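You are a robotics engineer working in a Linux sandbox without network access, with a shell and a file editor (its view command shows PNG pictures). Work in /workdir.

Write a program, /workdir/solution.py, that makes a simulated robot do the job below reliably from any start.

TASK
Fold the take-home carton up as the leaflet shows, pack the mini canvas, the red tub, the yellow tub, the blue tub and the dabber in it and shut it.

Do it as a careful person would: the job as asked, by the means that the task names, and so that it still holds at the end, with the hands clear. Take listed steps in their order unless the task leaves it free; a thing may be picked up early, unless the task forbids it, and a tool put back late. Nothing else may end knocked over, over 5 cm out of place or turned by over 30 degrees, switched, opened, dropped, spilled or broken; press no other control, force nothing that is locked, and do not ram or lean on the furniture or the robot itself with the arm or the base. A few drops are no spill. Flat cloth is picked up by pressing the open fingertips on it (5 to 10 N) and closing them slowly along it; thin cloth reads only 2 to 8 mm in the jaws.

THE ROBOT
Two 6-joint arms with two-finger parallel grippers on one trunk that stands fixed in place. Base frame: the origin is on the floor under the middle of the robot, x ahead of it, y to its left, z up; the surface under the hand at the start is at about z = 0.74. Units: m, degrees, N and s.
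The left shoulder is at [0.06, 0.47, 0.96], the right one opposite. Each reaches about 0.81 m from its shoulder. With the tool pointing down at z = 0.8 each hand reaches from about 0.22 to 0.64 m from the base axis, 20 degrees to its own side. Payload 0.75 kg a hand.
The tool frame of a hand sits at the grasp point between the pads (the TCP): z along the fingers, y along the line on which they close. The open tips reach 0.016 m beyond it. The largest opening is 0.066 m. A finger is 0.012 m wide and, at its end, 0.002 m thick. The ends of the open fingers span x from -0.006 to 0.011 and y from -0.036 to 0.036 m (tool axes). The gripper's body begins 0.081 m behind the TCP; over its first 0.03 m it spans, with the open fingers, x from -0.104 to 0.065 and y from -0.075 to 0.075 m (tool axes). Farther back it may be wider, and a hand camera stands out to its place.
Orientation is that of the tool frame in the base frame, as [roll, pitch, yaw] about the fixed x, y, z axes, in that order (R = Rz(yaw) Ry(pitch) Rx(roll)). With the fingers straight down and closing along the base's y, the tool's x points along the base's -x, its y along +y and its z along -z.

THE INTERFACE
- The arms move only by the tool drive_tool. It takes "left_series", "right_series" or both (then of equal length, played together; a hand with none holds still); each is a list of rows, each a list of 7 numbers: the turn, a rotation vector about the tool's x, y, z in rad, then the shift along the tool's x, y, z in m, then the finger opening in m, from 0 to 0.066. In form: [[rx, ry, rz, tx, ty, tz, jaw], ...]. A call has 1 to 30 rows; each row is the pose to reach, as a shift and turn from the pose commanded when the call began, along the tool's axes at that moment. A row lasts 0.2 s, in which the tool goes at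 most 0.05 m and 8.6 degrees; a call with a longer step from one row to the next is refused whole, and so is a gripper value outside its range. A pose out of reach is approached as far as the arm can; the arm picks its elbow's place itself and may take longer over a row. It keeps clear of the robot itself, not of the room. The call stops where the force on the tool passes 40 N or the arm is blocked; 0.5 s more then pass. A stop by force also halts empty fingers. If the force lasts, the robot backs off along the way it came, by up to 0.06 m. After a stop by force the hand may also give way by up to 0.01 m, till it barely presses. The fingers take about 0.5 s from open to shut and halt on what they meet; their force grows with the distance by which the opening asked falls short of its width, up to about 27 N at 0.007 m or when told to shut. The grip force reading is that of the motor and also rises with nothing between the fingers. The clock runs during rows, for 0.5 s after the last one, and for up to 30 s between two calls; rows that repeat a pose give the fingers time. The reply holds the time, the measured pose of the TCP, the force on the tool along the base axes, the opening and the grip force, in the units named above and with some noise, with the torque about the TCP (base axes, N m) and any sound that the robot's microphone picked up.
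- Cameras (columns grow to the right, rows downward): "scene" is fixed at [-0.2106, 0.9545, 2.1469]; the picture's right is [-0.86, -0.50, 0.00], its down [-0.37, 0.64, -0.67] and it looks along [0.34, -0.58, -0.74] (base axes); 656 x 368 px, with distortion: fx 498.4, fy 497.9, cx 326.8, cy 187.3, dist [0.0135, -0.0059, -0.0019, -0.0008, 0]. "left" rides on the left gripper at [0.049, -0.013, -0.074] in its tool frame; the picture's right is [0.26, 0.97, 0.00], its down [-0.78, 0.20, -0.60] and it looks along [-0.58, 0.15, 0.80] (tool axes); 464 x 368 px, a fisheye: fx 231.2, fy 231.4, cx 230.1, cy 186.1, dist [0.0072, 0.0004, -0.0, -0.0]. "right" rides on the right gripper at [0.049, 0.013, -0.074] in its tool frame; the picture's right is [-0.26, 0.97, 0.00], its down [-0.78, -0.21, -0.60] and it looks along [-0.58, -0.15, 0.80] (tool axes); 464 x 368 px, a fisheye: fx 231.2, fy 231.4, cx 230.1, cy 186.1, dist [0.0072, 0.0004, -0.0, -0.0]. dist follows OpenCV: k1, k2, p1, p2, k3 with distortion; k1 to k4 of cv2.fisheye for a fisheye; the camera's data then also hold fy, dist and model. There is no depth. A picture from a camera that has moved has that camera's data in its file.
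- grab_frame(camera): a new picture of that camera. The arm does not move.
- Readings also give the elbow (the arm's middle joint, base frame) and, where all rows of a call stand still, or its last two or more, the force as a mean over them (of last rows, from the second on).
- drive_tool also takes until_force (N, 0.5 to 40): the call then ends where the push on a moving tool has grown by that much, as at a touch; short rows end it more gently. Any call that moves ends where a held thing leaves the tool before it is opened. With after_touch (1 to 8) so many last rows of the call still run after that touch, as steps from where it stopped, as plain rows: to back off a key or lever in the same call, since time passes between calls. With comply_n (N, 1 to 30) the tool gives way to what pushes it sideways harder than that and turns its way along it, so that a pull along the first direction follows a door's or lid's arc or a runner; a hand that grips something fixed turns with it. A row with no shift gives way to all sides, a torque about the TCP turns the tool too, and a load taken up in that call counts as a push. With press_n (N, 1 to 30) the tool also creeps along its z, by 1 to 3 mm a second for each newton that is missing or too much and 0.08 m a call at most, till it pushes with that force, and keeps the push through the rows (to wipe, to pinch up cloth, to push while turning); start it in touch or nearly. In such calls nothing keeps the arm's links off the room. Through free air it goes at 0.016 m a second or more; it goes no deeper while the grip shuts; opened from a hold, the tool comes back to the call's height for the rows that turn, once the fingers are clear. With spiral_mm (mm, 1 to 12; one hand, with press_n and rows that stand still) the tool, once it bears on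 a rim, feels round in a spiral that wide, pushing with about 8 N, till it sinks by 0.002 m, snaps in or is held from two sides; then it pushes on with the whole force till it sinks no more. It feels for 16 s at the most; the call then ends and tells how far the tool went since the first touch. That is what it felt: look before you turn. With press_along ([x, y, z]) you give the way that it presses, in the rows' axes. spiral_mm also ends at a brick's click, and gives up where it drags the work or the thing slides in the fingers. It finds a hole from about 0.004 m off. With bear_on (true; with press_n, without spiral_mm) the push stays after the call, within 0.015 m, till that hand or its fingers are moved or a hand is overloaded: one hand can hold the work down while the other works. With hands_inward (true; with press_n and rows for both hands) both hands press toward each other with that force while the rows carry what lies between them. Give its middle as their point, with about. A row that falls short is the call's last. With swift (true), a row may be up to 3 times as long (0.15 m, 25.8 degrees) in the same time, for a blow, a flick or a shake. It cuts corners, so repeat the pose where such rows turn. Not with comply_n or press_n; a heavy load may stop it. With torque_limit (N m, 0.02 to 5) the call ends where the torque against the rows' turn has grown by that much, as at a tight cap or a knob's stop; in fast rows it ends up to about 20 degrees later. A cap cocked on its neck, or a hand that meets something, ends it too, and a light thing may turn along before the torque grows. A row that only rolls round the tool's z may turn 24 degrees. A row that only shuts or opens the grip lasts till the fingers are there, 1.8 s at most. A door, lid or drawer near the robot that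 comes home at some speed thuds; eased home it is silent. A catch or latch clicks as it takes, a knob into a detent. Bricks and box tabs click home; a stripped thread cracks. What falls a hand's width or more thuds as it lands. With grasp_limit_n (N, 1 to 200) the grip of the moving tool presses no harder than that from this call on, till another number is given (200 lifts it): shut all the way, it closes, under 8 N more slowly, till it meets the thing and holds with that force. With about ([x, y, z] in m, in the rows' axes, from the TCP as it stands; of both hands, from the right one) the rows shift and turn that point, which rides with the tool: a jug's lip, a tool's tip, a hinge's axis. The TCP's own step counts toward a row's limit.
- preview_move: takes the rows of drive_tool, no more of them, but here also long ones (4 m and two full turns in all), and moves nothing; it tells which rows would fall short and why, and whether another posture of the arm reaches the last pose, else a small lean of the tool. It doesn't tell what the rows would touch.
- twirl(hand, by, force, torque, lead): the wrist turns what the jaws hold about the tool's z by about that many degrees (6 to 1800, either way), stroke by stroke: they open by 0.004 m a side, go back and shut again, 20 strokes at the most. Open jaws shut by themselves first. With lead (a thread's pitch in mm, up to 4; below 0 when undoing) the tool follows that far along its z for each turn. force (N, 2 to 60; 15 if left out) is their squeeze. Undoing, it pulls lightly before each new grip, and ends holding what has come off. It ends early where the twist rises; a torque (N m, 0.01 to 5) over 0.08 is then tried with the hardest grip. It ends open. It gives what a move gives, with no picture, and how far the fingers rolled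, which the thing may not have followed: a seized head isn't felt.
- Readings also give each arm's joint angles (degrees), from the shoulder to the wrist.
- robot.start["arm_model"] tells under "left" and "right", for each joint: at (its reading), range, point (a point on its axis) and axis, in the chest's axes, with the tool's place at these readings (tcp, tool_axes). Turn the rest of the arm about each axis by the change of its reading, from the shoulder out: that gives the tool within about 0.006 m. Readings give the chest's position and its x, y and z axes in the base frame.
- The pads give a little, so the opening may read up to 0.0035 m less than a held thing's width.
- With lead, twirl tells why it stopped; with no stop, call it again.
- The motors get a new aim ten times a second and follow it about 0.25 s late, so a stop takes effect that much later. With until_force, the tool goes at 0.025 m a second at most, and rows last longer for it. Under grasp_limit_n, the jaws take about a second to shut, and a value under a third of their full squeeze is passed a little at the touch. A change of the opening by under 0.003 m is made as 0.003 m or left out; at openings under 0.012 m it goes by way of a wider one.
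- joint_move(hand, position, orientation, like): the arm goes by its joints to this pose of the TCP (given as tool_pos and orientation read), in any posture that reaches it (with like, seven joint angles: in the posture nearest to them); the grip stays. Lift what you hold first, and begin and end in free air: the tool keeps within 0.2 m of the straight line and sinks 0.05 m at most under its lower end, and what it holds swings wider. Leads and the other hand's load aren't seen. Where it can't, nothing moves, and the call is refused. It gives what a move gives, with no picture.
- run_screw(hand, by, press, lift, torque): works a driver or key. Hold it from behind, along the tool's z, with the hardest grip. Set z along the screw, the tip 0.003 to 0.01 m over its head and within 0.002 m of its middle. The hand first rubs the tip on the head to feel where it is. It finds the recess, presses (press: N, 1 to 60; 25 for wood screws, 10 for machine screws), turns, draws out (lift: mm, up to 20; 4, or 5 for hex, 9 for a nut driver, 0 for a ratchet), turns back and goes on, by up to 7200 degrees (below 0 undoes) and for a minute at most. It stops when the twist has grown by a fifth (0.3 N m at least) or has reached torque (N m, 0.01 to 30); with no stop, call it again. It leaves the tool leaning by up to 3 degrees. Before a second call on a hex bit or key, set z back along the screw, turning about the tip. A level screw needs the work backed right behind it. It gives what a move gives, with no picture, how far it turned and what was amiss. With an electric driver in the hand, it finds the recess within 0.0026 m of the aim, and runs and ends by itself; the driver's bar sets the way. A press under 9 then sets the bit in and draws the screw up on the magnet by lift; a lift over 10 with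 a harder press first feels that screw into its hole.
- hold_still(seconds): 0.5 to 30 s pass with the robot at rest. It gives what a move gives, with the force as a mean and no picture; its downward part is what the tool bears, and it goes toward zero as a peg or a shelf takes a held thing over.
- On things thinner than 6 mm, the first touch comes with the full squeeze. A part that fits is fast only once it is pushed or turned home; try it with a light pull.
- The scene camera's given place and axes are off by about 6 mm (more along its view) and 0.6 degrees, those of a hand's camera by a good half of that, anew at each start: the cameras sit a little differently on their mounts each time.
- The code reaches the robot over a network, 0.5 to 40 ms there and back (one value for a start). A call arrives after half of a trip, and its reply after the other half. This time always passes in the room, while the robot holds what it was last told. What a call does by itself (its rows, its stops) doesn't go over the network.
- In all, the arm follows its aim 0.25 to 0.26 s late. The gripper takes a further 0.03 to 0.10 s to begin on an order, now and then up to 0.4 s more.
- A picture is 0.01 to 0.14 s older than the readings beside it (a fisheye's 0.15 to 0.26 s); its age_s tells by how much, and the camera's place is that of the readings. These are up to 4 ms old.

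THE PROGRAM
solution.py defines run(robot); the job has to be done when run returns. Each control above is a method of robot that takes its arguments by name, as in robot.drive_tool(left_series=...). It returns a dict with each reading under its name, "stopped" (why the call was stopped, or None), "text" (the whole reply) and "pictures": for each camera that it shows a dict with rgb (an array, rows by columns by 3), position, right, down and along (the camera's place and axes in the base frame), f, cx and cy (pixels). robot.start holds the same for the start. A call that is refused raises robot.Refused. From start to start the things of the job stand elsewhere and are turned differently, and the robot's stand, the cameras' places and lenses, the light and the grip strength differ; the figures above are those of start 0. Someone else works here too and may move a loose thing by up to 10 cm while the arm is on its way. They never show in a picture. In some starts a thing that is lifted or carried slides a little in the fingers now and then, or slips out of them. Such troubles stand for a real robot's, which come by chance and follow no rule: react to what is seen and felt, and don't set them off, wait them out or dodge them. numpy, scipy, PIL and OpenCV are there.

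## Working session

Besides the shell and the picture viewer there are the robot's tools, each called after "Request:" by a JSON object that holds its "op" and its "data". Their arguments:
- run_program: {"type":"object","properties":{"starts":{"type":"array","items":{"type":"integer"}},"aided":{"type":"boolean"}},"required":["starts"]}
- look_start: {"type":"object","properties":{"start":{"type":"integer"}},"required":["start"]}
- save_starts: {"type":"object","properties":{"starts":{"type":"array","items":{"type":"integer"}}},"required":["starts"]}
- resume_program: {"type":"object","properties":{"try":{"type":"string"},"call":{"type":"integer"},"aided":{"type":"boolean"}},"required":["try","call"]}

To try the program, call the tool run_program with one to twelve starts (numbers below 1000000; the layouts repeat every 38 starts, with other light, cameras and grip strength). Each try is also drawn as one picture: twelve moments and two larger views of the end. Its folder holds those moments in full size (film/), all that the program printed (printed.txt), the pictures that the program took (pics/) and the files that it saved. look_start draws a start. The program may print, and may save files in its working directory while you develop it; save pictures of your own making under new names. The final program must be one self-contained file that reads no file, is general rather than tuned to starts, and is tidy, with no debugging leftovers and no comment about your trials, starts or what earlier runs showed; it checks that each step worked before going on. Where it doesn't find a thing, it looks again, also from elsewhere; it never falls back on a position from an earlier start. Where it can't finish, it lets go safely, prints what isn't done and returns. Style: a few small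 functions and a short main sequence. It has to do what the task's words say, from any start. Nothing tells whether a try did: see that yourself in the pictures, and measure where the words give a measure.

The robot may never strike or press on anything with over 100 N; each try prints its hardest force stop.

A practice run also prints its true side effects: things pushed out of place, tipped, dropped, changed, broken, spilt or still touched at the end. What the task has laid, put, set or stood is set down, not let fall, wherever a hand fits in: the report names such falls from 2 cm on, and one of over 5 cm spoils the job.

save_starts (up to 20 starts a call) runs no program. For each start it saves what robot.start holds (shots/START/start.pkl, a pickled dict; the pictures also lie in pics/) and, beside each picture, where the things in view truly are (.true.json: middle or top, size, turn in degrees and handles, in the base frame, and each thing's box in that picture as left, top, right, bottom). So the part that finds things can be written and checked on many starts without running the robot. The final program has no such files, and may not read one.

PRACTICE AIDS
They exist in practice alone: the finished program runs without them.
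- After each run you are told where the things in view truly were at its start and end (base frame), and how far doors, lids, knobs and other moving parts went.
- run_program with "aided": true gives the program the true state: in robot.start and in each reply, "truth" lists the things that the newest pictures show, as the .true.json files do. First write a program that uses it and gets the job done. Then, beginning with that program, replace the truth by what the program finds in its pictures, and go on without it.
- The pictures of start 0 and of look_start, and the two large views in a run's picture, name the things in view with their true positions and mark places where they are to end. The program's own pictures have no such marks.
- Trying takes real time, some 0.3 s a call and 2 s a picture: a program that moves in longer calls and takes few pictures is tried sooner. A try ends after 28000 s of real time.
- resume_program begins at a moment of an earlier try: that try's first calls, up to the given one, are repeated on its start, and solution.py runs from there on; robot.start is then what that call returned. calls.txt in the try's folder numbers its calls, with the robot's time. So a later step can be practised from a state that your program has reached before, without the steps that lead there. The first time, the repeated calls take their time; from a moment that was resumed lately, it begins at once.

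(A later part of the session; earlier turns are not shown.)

View /workdir/runs/050_start51/film.png

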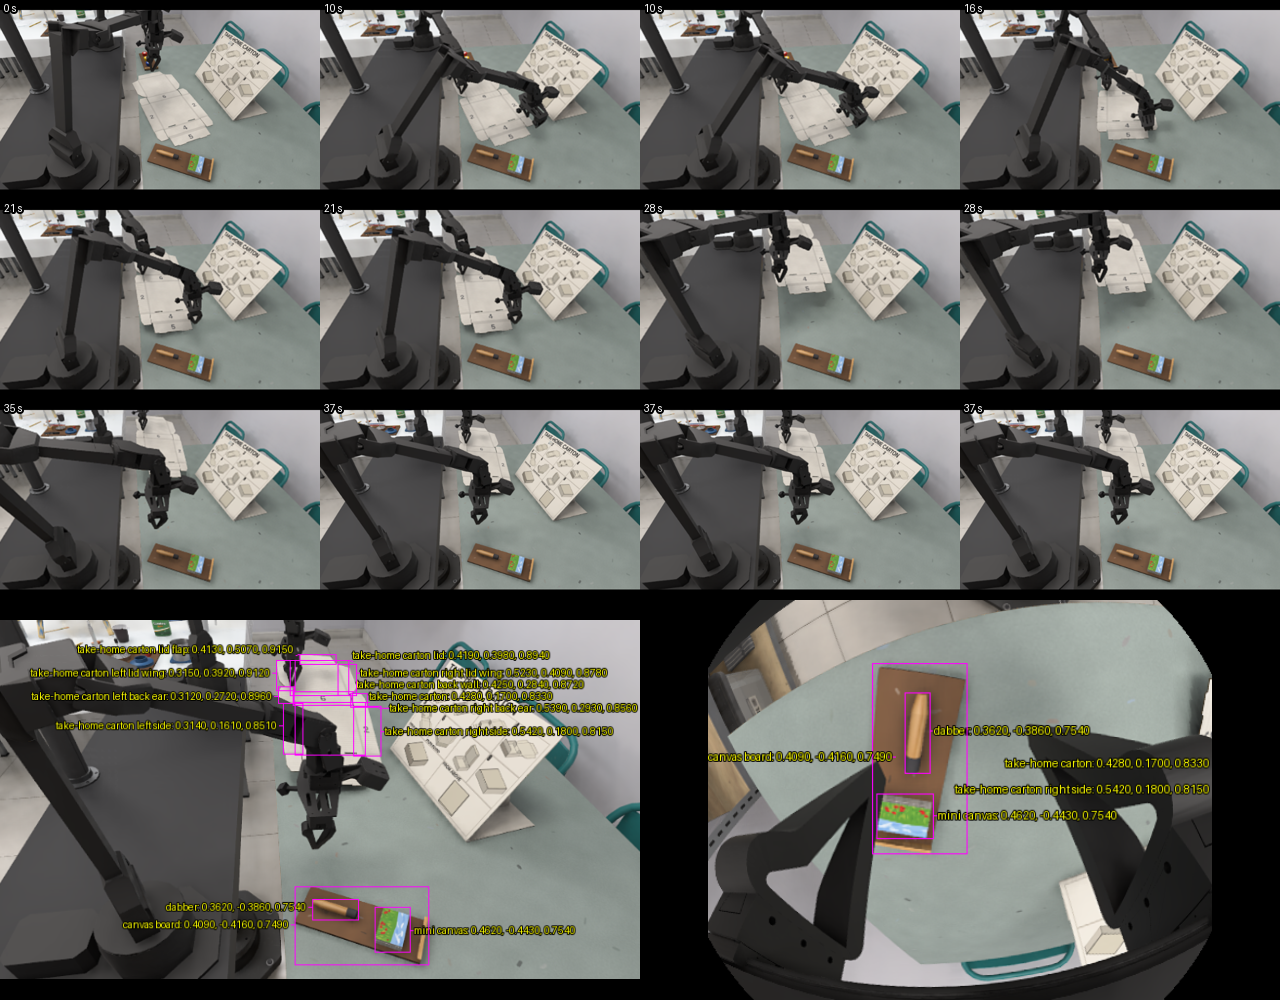

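```bash
cd /workdir; ls; cp -r src old/src_050; wc -l src/*; cat src/09_fold.py
```

```text
__pycache__
b.sh
dev
f.sh
final.py
g.sh
old
pics
r.sh
runs
scratch
seg.sh
shots
sim
solution.py
src
start0
    70 src/01_geo.py
    64 src/02_kin.py
    91 src/03_model.py
    92 src/04_view.py
   136 src/05_track.py
    92 src/06_find.py
   259 src/07_rig.py
   188 src/08_plan.py
   481 src/09_fold.py
   161 src/10_pack.py
   208 src/11_job.py
  1842 total
# ---------------------------------------------------------------- Folding
# Each action first plans and yields its score; only if it is taken further does it move the arms. Before it touches the
# carton it tells the rig which crease angles it may leave behind.

CREASE_MOMENT = 170.
OVERBEND = dict(sideR=149, sideL=145, front=141, wingR=172, wingL=172, flap=114)


def moment(angle, rest):
    """What it takes, in N mm, to hold a crease at an angle."""
    return CREASE_MOMENT * np.clip((angle - rest) / (14 + max(rest, 0) / 1.5), 0, 1)


def span(name):
    return SPAN[name.rstrip('LR')]


def expect(rig, name, *angles, **others):
    rig.outcomes = [{name: angle, **others} for angle in angles]


def moved(move, row, push=STILL):
    return move @ row[0], row[1], move[:3, :3] @ row[2] + push


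def swung(rig, name, row, angle):
    """A row carried round a crease that lies on the table."""
    carton = rig.belief.carton()
    return moved(carton @ about(*PANELS[name][1:3], angle) @ inv(carton), row)


def grip_row(st, radius, gap=0., clear=0.):
    """The fingers on both faces of a standing flap."""
    angle = st.rig.angle(st.name)
    p = (radius + clear) * way(angle)
    return st.row(0, p.real, p.imag - 1.4, gap, angle - 90)


def slide(rig, target):
    """Puts a fingertip into two opposite notches of the flat blank, and takes it over the table between them."""
    notches = {'left': ('back', -104, 54.5, 8.5, 17), 'right': ('front', 94.6, 57.7, 13, 9)}

    def row(st, out, height, force=0.):
        _, along, seat, dx, dy = notches[st.hand]
        k = st.along / along
        return st.row(0, seat + out * dx, height, 0, y=k * out * dy, push=-force * np.array([0.84, 0.54 * k, 1]))

    def stance(hand, k, beside=()):
        def path(st): return [moved(m, row(st, 0.5, 0)) for m in (np.eye(4), target @ inv(rig.belief.carton()))]
        st = choose(rig, hand, notches[hand][0], path, [k * notches[hand][1]], (0, -12, -24, -34), (-30, -15, 0, 15, 30), 0.08, beside)
        before, after = (apply(T, TIP)[0] - rig.near_edge for T, _, _ in path(st))
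        st.score -= 30 * (before < 0.01 and after > max(-0.01, before))
        return st, path(st)

    pairs = [(right, stance('left', k, rows)[0]) for k in (1, -1) for right, rows in [stance('right', k)]]
    both = max(pairs, key=lambda pair: min(st.score for st in pair))
    yield min(st.score for st in both) if max(rig.belief.angles().values()) < 25 else -np.inf
    approach(rig, {st: (row(st, 1, 0), 50) for st in both})
    rig.enter({st.hand: row(st, 1, 10) for st in both}, 0.003)
    rig.outcomes = [{}]
    rig.drive({st.hand: [row(st, 1, -2.8, 0.5), row(st, 0.5, -2.8, 1.5), row(st, 0, -2.8, 2)] for st in both})
    move = target @ inv(rig.belief.carton())
    drag = {hand: unit((move @ rig.wanted(hand) - rig.wanted(hand))[:3, 3]) for hand in HANDS}
    rig.drive({st.hand: [moved(move, row(st, 0, -2.8, 2), drag[st.hand])] for st in both}, 0.012, 2.5)
    rig.belief = rig.belief.placed(target)
    rig.drive({st.hand: [moved(move, row(st, *at)) for at in ((0.25, -1), (0.7, 4), (0.7, 15))] for st in both})


def carry(rig, target):
    """Takes the carton by a standing side and draws it over the table."""
    def path(st):
        move, held = target @ inv(rig.belief.carton()), grip_row(st, 26)
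        over = [moved(raised(m, 3), held) for m in (np.eye(4), move)] + [moved(move, held)]
        return [grip_row(st, 26, 30)], [held] * 2, over, [moved(move, grip_row(st, 26, 30, clear)) for clear in (0, 40)]

    st = max((choose(rig, hand, name, lambda st: sum(path(st), []), [along], cost=0.05) for name in ('sideL', 'sideR') if rig.angle(name) > 55
              for hand, along in (('right', 20), ('left', 45))), key=lambda st: st.score)
    yield st.score
    approach(rig, {st: (path(st)[0][0], 40)})
    first, grip, over, off = path(st)
    st.enter(first[0])
    rig.outcomes = [{}]
    rig.drive({st.hand: grip}, grasp_limit_n=16)
    rig.drive({st.hand: over}, 0.015, 3)
    rig.belief = rig.belief.placed(target)
    rig.drive({st.hand: off})


def free_edge(rig, name):
    """How far a flap's free edge is from its crease, and at what angle. The front wall's is that of its lip."""
    parts = ('front', 'top', 'inner') if name == 'front' else (name,)
    edge = sum(span(part) * way(rig.angle(*parts[:k + 1])) for k, part in enumerate(parts))
    return abs(edge), np.angle(edge, deg=True)


def edge_row(st, angle, overlap=0., inward=0., up=0., down=0., back=0., lift=0., lag=0., skew=0.):
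    """The outer finger against a flap's cut edge, with the tip by overlap below it. inward and up push in the axes of the flap,
    which is short of its angle by lag."""
    edge = (free_edge(st.rig, st.name)[0] - 1.4j) * way(max(0, angle))
    push = (-inward + 1j * up) * way(angle - lag) - 1j * down
    x = edge.real + back + overlap * np.tan(np.radians(max(-12, angle - 90)))
    return st.row(1, x, edge.imag - 1.4 - overlap + lift, 62, push=np.array([push.real, -skew * push.real, push.imag]))


def swing_up(team, name, top, strength):
    """Sets the fingertip against a flap's edge, as far under it as the table allows, and takes it up. The soft arm lags behind,
    so it lifts the harder the more it lags. Tells whether the edge has stayed on the finger."""
    st, (length, start) = team.worker, np.maximum(free_edge(team.rig, name), 0)
    height = length * sind(start)

    def at(angle, inward=1., up=0., **place):
        inward *= strength * np.interp(angle, [8, 25, 45, 70, 90], [10, 8, 5.5, 2, 0] if top > 45 else [11, 11, 10, 9, 9]) * (48 / length) ** 0.5
        return edge_row(st, angle, np.interp(angle, [48, 85], [min(13, height), 13]), inward, up + moment(angle, start) / length, skew=team.skew(), **place)

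    st.enter(at(start, 0, back=5, lift=4))
    down = 3.5 * (height < 8)
    team.work([at(start, 0, down=share * down, back=back) for share, back in ((0.5, 4), (1, 3))])
    team.work([at(start, inward, down=down, back=back) for inward, back in ((0, -1), (0.7, 0), (1, 0), (1, 0))], tag='edge')
    slowly = (0.3, 0.6, 1, 1.4, 1.9, 2.5, 3.3, 4.5, 6, 8, 11, 14, 17) if top < 45 else (0.5, 1.5, 3, 5, 8) if down else (1, 4, 8)
    team.work([at(start, down=share * down) for share in (0.65, 0.3, 0) if down] + [at(start + more) for more in slowly], tag='up')
    angle, up = start + slowly[-1], 0.
    for _ in range(12):
        miss = team.miss() / way(angle)
        if angle >= top and miss.imag < 5 or miss.real > 21:
            break
        up, lag = np.clip(up + 0.2 * miss.imag, -2, 4), np.clip(np.degrees(miss.imag / length), 0, 25)
        *_, angle = angles = np.linspace(angle, min(top, angle + np.clip(17 - 0.7 * lag, 3, 20)), 4 if top > 45 else 6)[1:]
        team.work([at(angle, up=up, lag=lag) for angle in angles], tag=f'up {angle:.0f} {up:.1f} {lag:.0f}')
    return miss.real <= 21


def lift(rig, name, hand, alongs, hold):
    """Stands a flap up with a fingertip. A flat one is first raised by friction on its cut edge, so that it stays off the table."""
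    team = Team(rig, hand, name, lambda st: [edge_row(st, angle, angle / 8, 6 * cosd(angle)) for angle in (0, 45, 98)], alongs, hold,
                tilts=(-7,), leans=(-16, -8, 0, 8, 16), cost=0.6)
    yield min(team.score, next(lay(rig, name, hand, alongs, hold))) if name == 'sideR' else team.score
    st = team.worker
    team.begin(edge_row(st, 0, back=5, lift=5), reading=28)
    for strength in (1, 1.1, 1.2):
        st.enter(edge_row(st, 0, back=8, lift=7))
        st.look(guesses=rig.outcomes or [{}], shift=0.01 if rig.outcomes else 0.004)
        length, start = free_edge(rig, name)
        top = 98 if length * sind(start) > 3.5 else 42
        expect(rig, name, max(start, 1), 10, 20, *[32, 45, 58] * (top > 45))
        if swing_up(team, name, top, strength * (1, 1.05, 0.85)[rig.tried['lift'] % 3]) and top > 45:
            rig.wait(1.5)
            return team.work([st.row(1, 12, length - 6, 62), st.row(1, length / 2, length + 14, 62), st.row(1, length + 8, length + 10, 62)])
        team.work([edge_row(st, 30, 0, 5), edge_row(st, 22, back=5), edge_row(st, 18, back=16)])


def lay(rig, name, hand, alongs, hold):
    """Presses a raised flap over with the back of the shut fingers, so far that it springs back to where it is wanted."""
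    length, top = span(name), OVERBEND[name] + 3 * (name == 'flap') * min(3, rig.tried['lay'])

    def path(st, start):
        def at(angle, load=1., back=0., lift=0.):
            tilt = np.clip((angle - 80) / 2, max(st.tilt, -12), 18)
            face = max(angle, 112 + tilt)
            p = (length - 1.4j) * way(angle) - np.interp(angle, [90, 130], [17, 9]) * way(face) + 2.2 * sind(face)
            force = load * moment(angle, start) / length / cosd(face - angle) * np.interp(angle, [125, 135], [1, 1.25])
            return st.row(-1, p.real + back, p.imag - 1.4 + lift, 0, tilt - st.tilt, force * np.array([-sind(face), 0, cosd(face)]))
        return at(start, 0, 8), [at(angle) for angle in (*steps(start, top, 11), top)], [at(0.8 * top, 0.4), at(0.58 * top, 0), at(0.52 * top, 0, 6, 25)]

    team = Team(rig, hand, name, lambda st: path(st, 50)[1], alongs, hold, tilts=(-10, 0))
    yield team.score
    team.begin(path(team.worker, rig.angle(name))[0])
    first, over, back = path(team.worker, rig.angle(name))
    team.worker.enter(first)
    ears = {ear + name[-1]: -13 for ear in ('fear', 'bear') if name.startswith('side')}
    expect(rig, name, 8, 45, 63, 83, 96, **ears)
    team.work(over, 4, tag='lay')
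    rig.wait(1 if name.startswith('wing') and not rig.tried['lay'] else 3.5)
    team.work(back, tag='off')
    team.shake_off()


def fold_ear(rig, name, hand, height=21):
    """The inner finger walks an ear round its crease. A back ear is then squeezed against its side wall, to clear the back wall's way;
    a front ear is left to spring against the front wall."""
    side, squeezes = 'side' + name[-1], 4 * (name.startswith('bear') or rig.tried['fold_ear'] > 1 and rig.angle(name) > 30)
    along = 93.3 if name.startswith('bear') else -93.3
    on = Y * np.sign(along) * (1 if name[-1] == 'R' else -1)

    def path(st):
        wall, start = rig.angle(side), rig.angle(name)
        up, out = np.array([cosd(wall), 0, sind(wall)]), np.array([sind(wall), 0, -cosd(wall)])

        def at(angle, load=1., lift=0.):
            radius, face = np.interp(angle, [0, 70, 130], [47, 39, 37]), cosd(angle) * out + sind(angle) * on
            p = (height + lift) * up + radius * (cosd(angle) * on - sind(angle) * out) + face * (1.4 + st.bulge(-1, -face, 44 - height))
            force = -load * 0.3 * moment(angle, start) / radius * (face if angle < 95 else 1.3 * on)
            return st.row(-1, p[0], p[2] - 1.4, np.clip(4 - p @ out + np.interp(angle, [70, 110], [15, 0]), 12, 66), push=force, y=p[1])

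        inside = height * up - 5 * out
        pinch = [st.row(-1, inside[0], inside[2] - 1.4, 7, y=-31 * on[1], jaw=0)] * 2 if squeezes else []
        return [at(start - 14, 0)] + [at(angle) for angle in steps(start, 135, 13)], pinch, [at(135, 0.7), at(110, 0.3), at(68, 0), at(62, 0, 35)]

    def prop(st): return 1.4 + st.bulge(1, X, 46 / cosd(st.lean)) - 47 * cosd(84)

    team = Team(rig, hand, side, lambda st: sum(path(st)[:2], []), [along], (side, [-k * along for k in (0.6, 0.35, 0.8)], prop), (0, -15, 12),
                tilts=(-15, -8, 0), leans=(-42, *LEANS, 42))
    yield team.score
    team.begin(path(team.worker)[0][0])
    around, pinch, back = path(team.worker)
    team.worker.enter(around[0])
    rig.state('enter', hand) #dev
    expect(rig, name, -8, 20, 45, 68, 88, **{side: rig.angle(side)})
    team.work(around[1:], 6, tag=name)
    for _ in range(squeezes):
        team.work(pinch, grasp_limit_n=16, tag='pinch')
        if team.arm.gap < 0.002 or team.arm.grip > 12:
            break
    rig.wait(1.5)
    team.work(back)


def crease_lip(rig):
    """Takes the lip of the half raised front wall by its faces, pushes the wall down on the table by it and bends it over."""
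    def path(st):
        def at(wall, lip, gap=0., clear=0., down=0., tilt=None):
            p = (SPAN['front'] - 2) * way(wall) + clear * way(wall + lip)
            return st.row(0, p.real, p.imag - 1.4, gap, (wall + lip - 90 if tilt is None else tilt) - st.tilt, -down * Z)
        wall, lip, end = rig.angle('front'), rig.angle('top', 'inner'), st.tilt + 90
        first = max(wall + lip, 60)
        around = [at(wall, lip, 50, clear, tilt=first - 90) for clear in (64, 0)]
        bend = [at(angle, first - angle, down=4) for angle in np.linspace(wall, 8, 5)] + [at(7, angle - 7, down=5) for angle in np.linspace(first, end, 5)]
        return (around, [at(wall, lip, tilt=first - 90)] * 2, bend,
                [at(8, 0.7 * end, down=4)] + [at(32, 0.52 * end, *off) for off in ((0, 0), (44, 0), (44, 58))])

    st = max((choose(rig, hand, 'front', lambda st: sum(path(st), []), [0], (26, 18), (0, -8, 8, -18, 18)) for hand in HANDS), key=lambda st: st.score)
    yield st.score
    approach(rig, {st: (path(st)[0][0], 10)})
    (over, first), grip, bend, off = path(st)
    st.enter(over)
    st.enter(first)
    rig.outcomes = [dict(front=front, top=top, inner=inner) for front, top, inner in ((16, 52, 2), (16, 28, 2), (16, 75, 2), (38, 52, 2), (40, 5, 2))]
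    rig.drive({st.hand: grip}, grasp_limit_n=14)
    rig.state('grip', st.hand) #dev
    rig.drive({st.hand: bend[:5]})
    rig.state('down', st.hand) #dev
    rig.drive({st.hand: bend[5:]})
    rig.state('bend', st.hand) #dev
    rig.wait(3)
    rig.drive({st.hand: off})


def raised_row(row, mm):
    return raised(row[0], mm), *row[1:]


def lip_row(st, wall, lip, overlap, tilt, gap, inward=0., down=0., back=0.):
    """The inner fingertip on the outside of what hangs on a wall (the front's lip or the lid), by overlap short of its end.
    The outer one stands by gap behind the wall; with no gap the fingers are shut."""
    top, length = (SPAN['top'], SPAN['inner']) if st.name == 'front' else (0, SPAN['lid'])
    edge, slope = SPAN[st.name] * way(wall) + top * way(wall + lip / 2) + (length - 1.4j) * way(wall + lip), max(wall + lip, 112 + tilt)
    p = edge - min(overlap, (edge.imag - 2) / max(sind(slope), 0.01)) * way(slope) + back
    gap = 0 if gap is None else np.clip(gap + (1.4 + (p * way(-wall)).imag) / sind(wall - tilt), 0, 64)
    return st.row(-1, p.real, p.imag - 1.4, gap, tilt, np.array([-inward, 0, -down]))


# Arguments of lip_row: wall, lip, overlap, tilt, gap, inward, down.
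RAISE = [(30, 20, 22, -45, None, 0.5, 0), (55, 12, 22, -45, None, 0.5, 0), (72, 10, 30, -48, None, 0.5, 0), (78, 10, 100, -50, None, 1, 0),
         (80, 10, 158, -50, None, 2, 0), (89, 10, 162, -50, None, 3, 0)]
AJAR = 66
TRAY = dict.fromkeys(('sideL', 'sideR', 'fearL', 'fearR', 'front', 'top', 'inner'), 90)
CLOSED = dict.fromkeys(('bearL', 'bearR', 'back', 'lid', 'wingL', 'wingR', 'flap'), 90)


def wall_row(st, angle, load=1., back=0.):
    """The shut fingers behind the top of the front wall."""
    top, tilt = (SPAN['front'] - 1.4j) * way(angle), np.interp(angle, [20, 45], [-41, -46])
    p = top - min(11, top.imag - 2) * way(max(angle, 112 + tilt)) + back
    force = load * moment(angle, st.rig.angle('front')) / 42 * 1j * way(max(angle, 55))
    return st.row(-1, p.real, p.imag - 1.4, 0, tilt, np.array([force.real, 0, force.imag]))


def roll_row(st, wall, lip, gap=0, jam=0., press=0., load=1., back=0., nearer=0.):
    overlap, tilt, inward, down = (np.interp(wall + lip, [100, 148, 170, 197, 215], column)
                                   for column in ([19, 19, 21, 25, 17], [-44, -56, -42, -18, -6], [1, 3, 0, 0, 1], [0, 1.5, 4, 7, 6]))
    return lip_row(st, wall, lip, overlap + nearer, tilt, gap, load * max(jam, inward), load * down + press, back)


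def roll_path(st, nearer=0.):
    """The inner finger turns the lip over and presses the ears down with it, which stands the sides up. The outer one jams them
    with the wall, so that the lip can let the ears spring back. Then the inner one rolls the lip down and hooks its edge."""
    wall, lip = max(32, st.rig.angle('front')), st.rig.angle('top', 'inner')
    hook = [st.row(-1, -29.6, z, 31, push=np.array([-1, 0, -down]), jaw=30) for z, down in ((20, 6), (10, 6), (1, 4), (0, 3))]
    if lip > 135:
        return [st.row(-1, -38, z, 50) for z in (60, 28)], [], hook
    turn = [roll_row(st, wall, lip, 30, load=0, back=back) for back in (-12j * way(wall + lip), 0)]
    turn += [roll_row(st, angle, lip + more, gap) for angle, more, gap in ((58, 8, 26), (68, 14, 18), (76, 16, 9), (80, 19, 2)) if angle > wall]
    seat = [roll_row(st, angle, lip, 0, jam, press, nearer=nearer) for angle, lip, jam, press in
            ((82, 86, 0, 0), (83, 99, 0, 2), (84, 107, 0, 4), (87, 108, 2, 4), (90, 106, 8, 4), (90, 102, 9, 2))]
    seat += [roll_row(st, 90, lip, 0, jam) for lip, jam in ((84, 10), (64, 10), (64, 10), (80, 9), (95, 6), (112, 3))]
    return turn, seat, [roll_row(st, 90, 125)] + hook


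def roll_front(rig):
    """Stands the front wall up, rolls it over the ears and squeezes it till its tabs click into their slots."""
    team = Team(rig, 'right', 'front', lambda st: sum(roll_path(st), []), [0], ('front', [0, -20, 20, -40, 40], 150), later=TRAY, leans=(-18, -8, 0, 8))
    yield team.score
    st, arm = team.worker, team.arm
    def astride(z, gap, down=0.): return st.row(0, -3.4, z, gap, push=-down * Z)

    def squeeze(jaw):
        team.work([st.row(1, 1.4, 0, max(9.6, arm.gap * 1000 - 3), push=-2 * Z, jaw=jaw)] * 2, grasp_limit_n=200, tag=f'jaw {jaw:.1f}')
        return arm.gap * 1000

    team.begin(roll_path(st)[0][0])
    for more in (0, 6):
        wall, lip = rig.angle('front'), dict(top=rig.angle('top'), inner=rig.angle('inner'))
        if wall < 32 - more / 2:
            rig.drive({st.hand: [raised_row(wall_row(st, wall, 0, 45), mm) for mm in (85, 30)]})
            st.enter(wall_row(st, wall, 0, 14))
            expect(rig, 'front', 16, 30, 44, **lip)
            team.work([wall_row(st, angle) for angle in (*steps(wall, 90 + more, 10), 90 + more)], 4, tag='wall')
            rig.wait(2.5)
            team.work([wall_row(st, 60, 0), wall_row(st, 45, 0, 15), raised_row(wall_row(st, 45, 0, 20), 50)])
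            st.look(guesses=rig.outcomes, shift=0.005)
    (first, *turn), seat, hook = roll_path(st)
    st.enter(first)
    rig.outcomes = [dict(zip(('front', 'top', 'inner'), angles)) for angles in ((80, 78, 65), (60, 70, 28), (54, 60, 5), (35, 35, 2), (12, 25, 0))]
    team.work(turn, 2, tag='over')
    for _ in range(3):
        team.work(seat, 2, tag='over')
        if team.miss().imag > -6 or not seat:
            break
        seat = roll_path(st, 9)[1]
    team.work(hook, 2, tag='over')
    team.work([st.row(1, 1.4, 0, jaw, push=-2 * Z) for jaw in (25, 20, 16)], tag='pinch')
    while arm.gap > 0.0091 and arm.jaw > 0.002:
        squeeze(arm.jaw * 1000 - 3.1)
    if 7 < min(squeeze(jaw) for jaw in min(8.6, arm.gap * 1000) + np.array([0.4, -2.8, 0.4])) < 10.5:
        rig.outcomes.append(TRAY)
        rig.tried['squeezed'] += 1
    team.work([astride(0, 14, 2), astride(0, 24, 2), astride(4, 24), astride(50, 30), astride(85, 66)], tag='up')
    if rig.locked:
        return
    st.look(guesses=rig.outcomes, shift=0.005)
    if rig.angle('front', 'top', 'inner') > 250:
        st.enter(astride(58, 0))
        team.work([astride(49, 0, 4)])
        bear(rig, st.hand, 30)
        team.work([astride(50, 0), astride(60, 0)])


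def lift_lid(rig, top=56):
    """Takes the lid's flap and lifts the lid by it, pulling it straight, so that it stays off the table."""
    def path(st):
        grip = grip_row(st, 20)
        up = [swung(rig, 'back', (*grip[:2], 2.5 * st.frame[:3, 0]), angle) for angle in (*np.linspace(4, top, 9), 0.7 * top, 0.4 * top)]
        return [grip_row(st, 20, 30, 45), grip_row(st, 20, 30)], [grip] * 2, up, [swung(rig, 'back', grip_row(st, 20, 34, clear), 0.4 * top) for clear in (0, 0, 50)]

    team = Team(rig, 'left', 'flap', lambda st: sum(path(st), []), [0], ('sideL', [-30, -10], 91))
    yield team.score
    team.begin(path(team.worker)[0][0], 10, 18)
    around, grip, up, off = path(team.worker)
    for row in around:
        team.worker.enter(row)
    rig.outcomes = [dict(back=back, lid=lid, flap=rig.angle('flap')) for back, lid in ((0, 0), (10, -2), (5, 12), (20, 0))]
    team.work(grip, grasp_limit_n=12, tag='grip')
    team.work(up, tag='lid')
    team.work(off)


def lid_path(st):
    """The shut fingers get under the lid's end, slide down to its crease as it rises, and press the back wall against its ears."""
    wall, lid = st.rig.angle('back'), st.rig.angle('lid')
    behind_flap = 18 + SPAN['flap'] * max(0, cosd(wall + lid + st.rig.angle('flap')))
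    rows = [lip_row(st, wall, lid, 22, -37, None, back=back) for back in (behind_flap, 0)]
    return rows + [lip_row(st, *row) for row in RAISE if row[0] + row[1] > wall + lid + 2]


def raise_back(rig):
    """Stands the back wall up against its ears, and lets it come back as far as it will."""
    team = Team(rig, 'left', 'back', lid_path, [0], ('sideL', [-30, -10], 91), later=dict(back=90, lid=30), leans=(0, *LEANS))
    yield team.score
    st = team.worker
    team.begin(lid_path(st)[0], 50, 18)
    first, *rows = lid_path(st)
    st.enter(first)
    rig.outcomes = [dict(back=back, lid=lid) for back, lid in ((46, 2), (35, 18), (36, 0), (20, 15), (8, 35), (10, 0))]
    team.work(rows, 3, tag='raise')
    rig.wait(2.5)
    team.work([lip_row(st, *at, -45, None) for at in ((80, 8, 150), (72, 8, 80), (55, 6, 40))] + [st.row(-1, 190, 170, 0, -45), st.row(-1, 190, 240, 0, -35)])


def lid_row(st, lid, down=0., inward=0., clear=0., gap=64, wall=90):
    """The inner fingertip on the lid, and the outer one behind the back wall."""
    p = 46.6 * way(wall) + (np.interp(lid, [AJAR, 90], [54, 50]) - 1.4j) * way(wall + lid) + clear * (1 + 1j)
    return st.row(-1, p.real, p.imag, gap, np.interp(lid, [38, AJAR], [-45, -37]), np.array([-inward, 0, -down]))


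def swing_path(st):
    """Brings the lid over till it is ajar, with the fingers astride its crease. Only a lid that already stands up leaves them room
    to be open from the start."""
    wall, lid = st.rig.angle('back'), max(38, st.rig.angle('lid'))
    if st.rig.angle('back', 'lid') > 84:
        rows = [lid_row(st, st.rig.angle('lid'), clear=24, wall=wall)]
        rows += [lid_row(st, lid, inward - 1, inward, wall=angle) for angle, inward in np.linspace((wall, 1), (90, 3), 5)]
    else:
        rows = lid_path(st) + [lip_row(st, 90, lid - 8, 145, -46, None, 2.5, 1)] + [lid_row(st, lid, 2.5, 2, gap=gap) for gap in (0, 64)]
    return rows + [lid_row(st, angle, 3, 1.5) for angle in np.linspace(lid, AJAR, 4)[1:]]


def before_wall(st, x, z=38, gap=0):
    return st.row(1, x, z, gap, -45)


def watching(st):
    """A row from which the hand's camera sees the whole front of the carton."""
    T, jaw, push = before_wall(st, 70, 90, 66)
    return shifted(T, 0.05 * T[:3, 0]), jaw, push


def tuck_row(st, lid, flap, radius=30, push=0., down=0.):
    """The back of the shut fingers on the outside of the lid's flap."""
    p = SPAN['lid'] * way(90 - lid) - 193 + 46.6j + (radius + 3.5j) * way(90 - lid - flap)
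    return st.row(1, p.real, p.imag, 0, -34, np.array([-push, 0, -down]))


def tuck(rig, front, back):
    """The right hand presses the flap in and takes it down behind the front wall, while the left one backs the carton."""
    lid, rest = rig.angle('back', 'lid') - 90, rig.angle('flap')
    front.enter(tuck_row(front, lid, rest - 22, 32))
    rig.state('first', 'right', 'left') #dev
    rig.drive({'right': [tuck_row(front, lid, *at) for at in ((rest, 32), (85, 37, 2.5), (102, 41, 4))]}, 0.012)
    rig.state('tuck', 'right', 'left', both=1) #dev
    for part in ([(max(lid, 73), 114, 36, 7, 0.5)], [(78, 112, 32, 7.5, 1), (81, 109, 30, 7.5, 2), (82, 108, 30, 6, 3)]):
        rig.arm['right'].catch_up(0.5, 1)
        rig.drive({'right': [tuck_row(front, *at) for at in part], 'left': [lid_row(back, AJAR + at[0] - lid, 3 + at[4], at[3]) for at in part]}, 0.012)
        rig.state('tuck', 'right', 'left', both=1) #dev
        if (rig.tool('right') - rig.wanted('right'))[2, 3] > 0.009:
            raise Upset('the flap has met the top of the front wall')
        rig.arm['left'].catch_up(0.5, 1)
    rig.outcomes += [CLOSED, dict(back=88, lid=82, flap=rest)]
    rig.drive({'right': [tuck_row(front, 82, 104, 30, 3, 3)] * 2, 'left': [lid_row(back, 86, 9, 3)] * 2})
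    rig.state('tuck', 'right', 'left', both=1) #dev
    rig.drive({'right': [before_wall(front, -7, 52), before_wall(front, 10, 62), watching(front)], 'left': [lid_row(back, 84, 5, push) for push in (3, 1, 0)]})
    rig.state('in', 'right', 'left') #dev


def shut(rig, _):
    """The left hand swings the lid over, while the right one backs the carton; the flap is tucked in, and the lid pressed home.
    The flap springs against the front wall, and that keeps the lid shut."""
    def look(*guesses):
        rig.belief = rig.belief.guessing(dict(back=89), 1).guessing(dict(flap=rest), 3)
        rig.check(*HANDS, guesses=guesses, shift=0.004)
        for st in (front, back):
            st.locate(rig.belief.frames())

    leans = (0, -8, 8, -18, 18)
    front = choose(rig, 'right', 'front', lambda st: [before_wall(st, 2), watching(st), tuck_row(st, AJAR, 50), tuck_row(st, 83, 108, push=9)], [0], leans=leans)
    back = choose(rig, 'left', 'back', lambda st: swing_path(st) + [lid_row(st, 90, 10)], [0], leans=leans, later=CLOSED)
    yield min(front.score, back.score)
    approach(rig, {front: (before_wall(front, 8), 40), back: (swing_path(back)[0], 50)})
    (first, *rows), rest = swing_path(back), rig.angle('flap')
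    rig.enter({'right': before_wall(front, 8), 'left': first})
    front.enter(before_wall(front, 2.5))
    rig.outcomes = [dict(back=wall, lid=lid, flap=rest) for wall, lid in ((72, 70), (52, 52), (48, 35), (44, 12))]
    for k in range(0, len(rows), 3):
        rig.drive({'left': rows[k:k + 3]})
        rig.state('swing', 'left', 'right') #dev
        if (rig.tool('left') - rig.wanted('left'))[2, 3] > 0.012:
            rig.drive({'left': [lid_row(back, 40, clear=clear) for clear in (0, 10, 40)]})
            raise Upset('the lid is blocked')
        rig.arm['left'].catch_up(0.4, 1)
    rig.drive({'right': [before_wall(front, 25), watching(front)], 'left': [lid_row(back, AJAR, down) for down in (3.5, 0.5)]})
    look(*(dict(lid=AJAR + more) for more in (-14, -7, 0, 7, 15)))
    mark(rig, 'ajar') #dev
    if 48 < rig.angle('lid') < 77:
        tuck(rig, front, back)
        look(dict(lid=85, flap=92), dict(lid=77, flap=85), dict(lid=80, flap=50))
    if rig.angle('lid', 'flap') > 160:
        rig.drive({'left': [lid_row(back, 90, 6), lid_row(back, 90, 10)]})
        rig.state('home', 'left') #dev
        rig.wait(5)
    rig.drive({'left': [lid_row(back, min(88, rig.angle('lid')), clear=clear) for clear in (3, 15, 45)]})
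    rig.state('off', 'left') #dev
```

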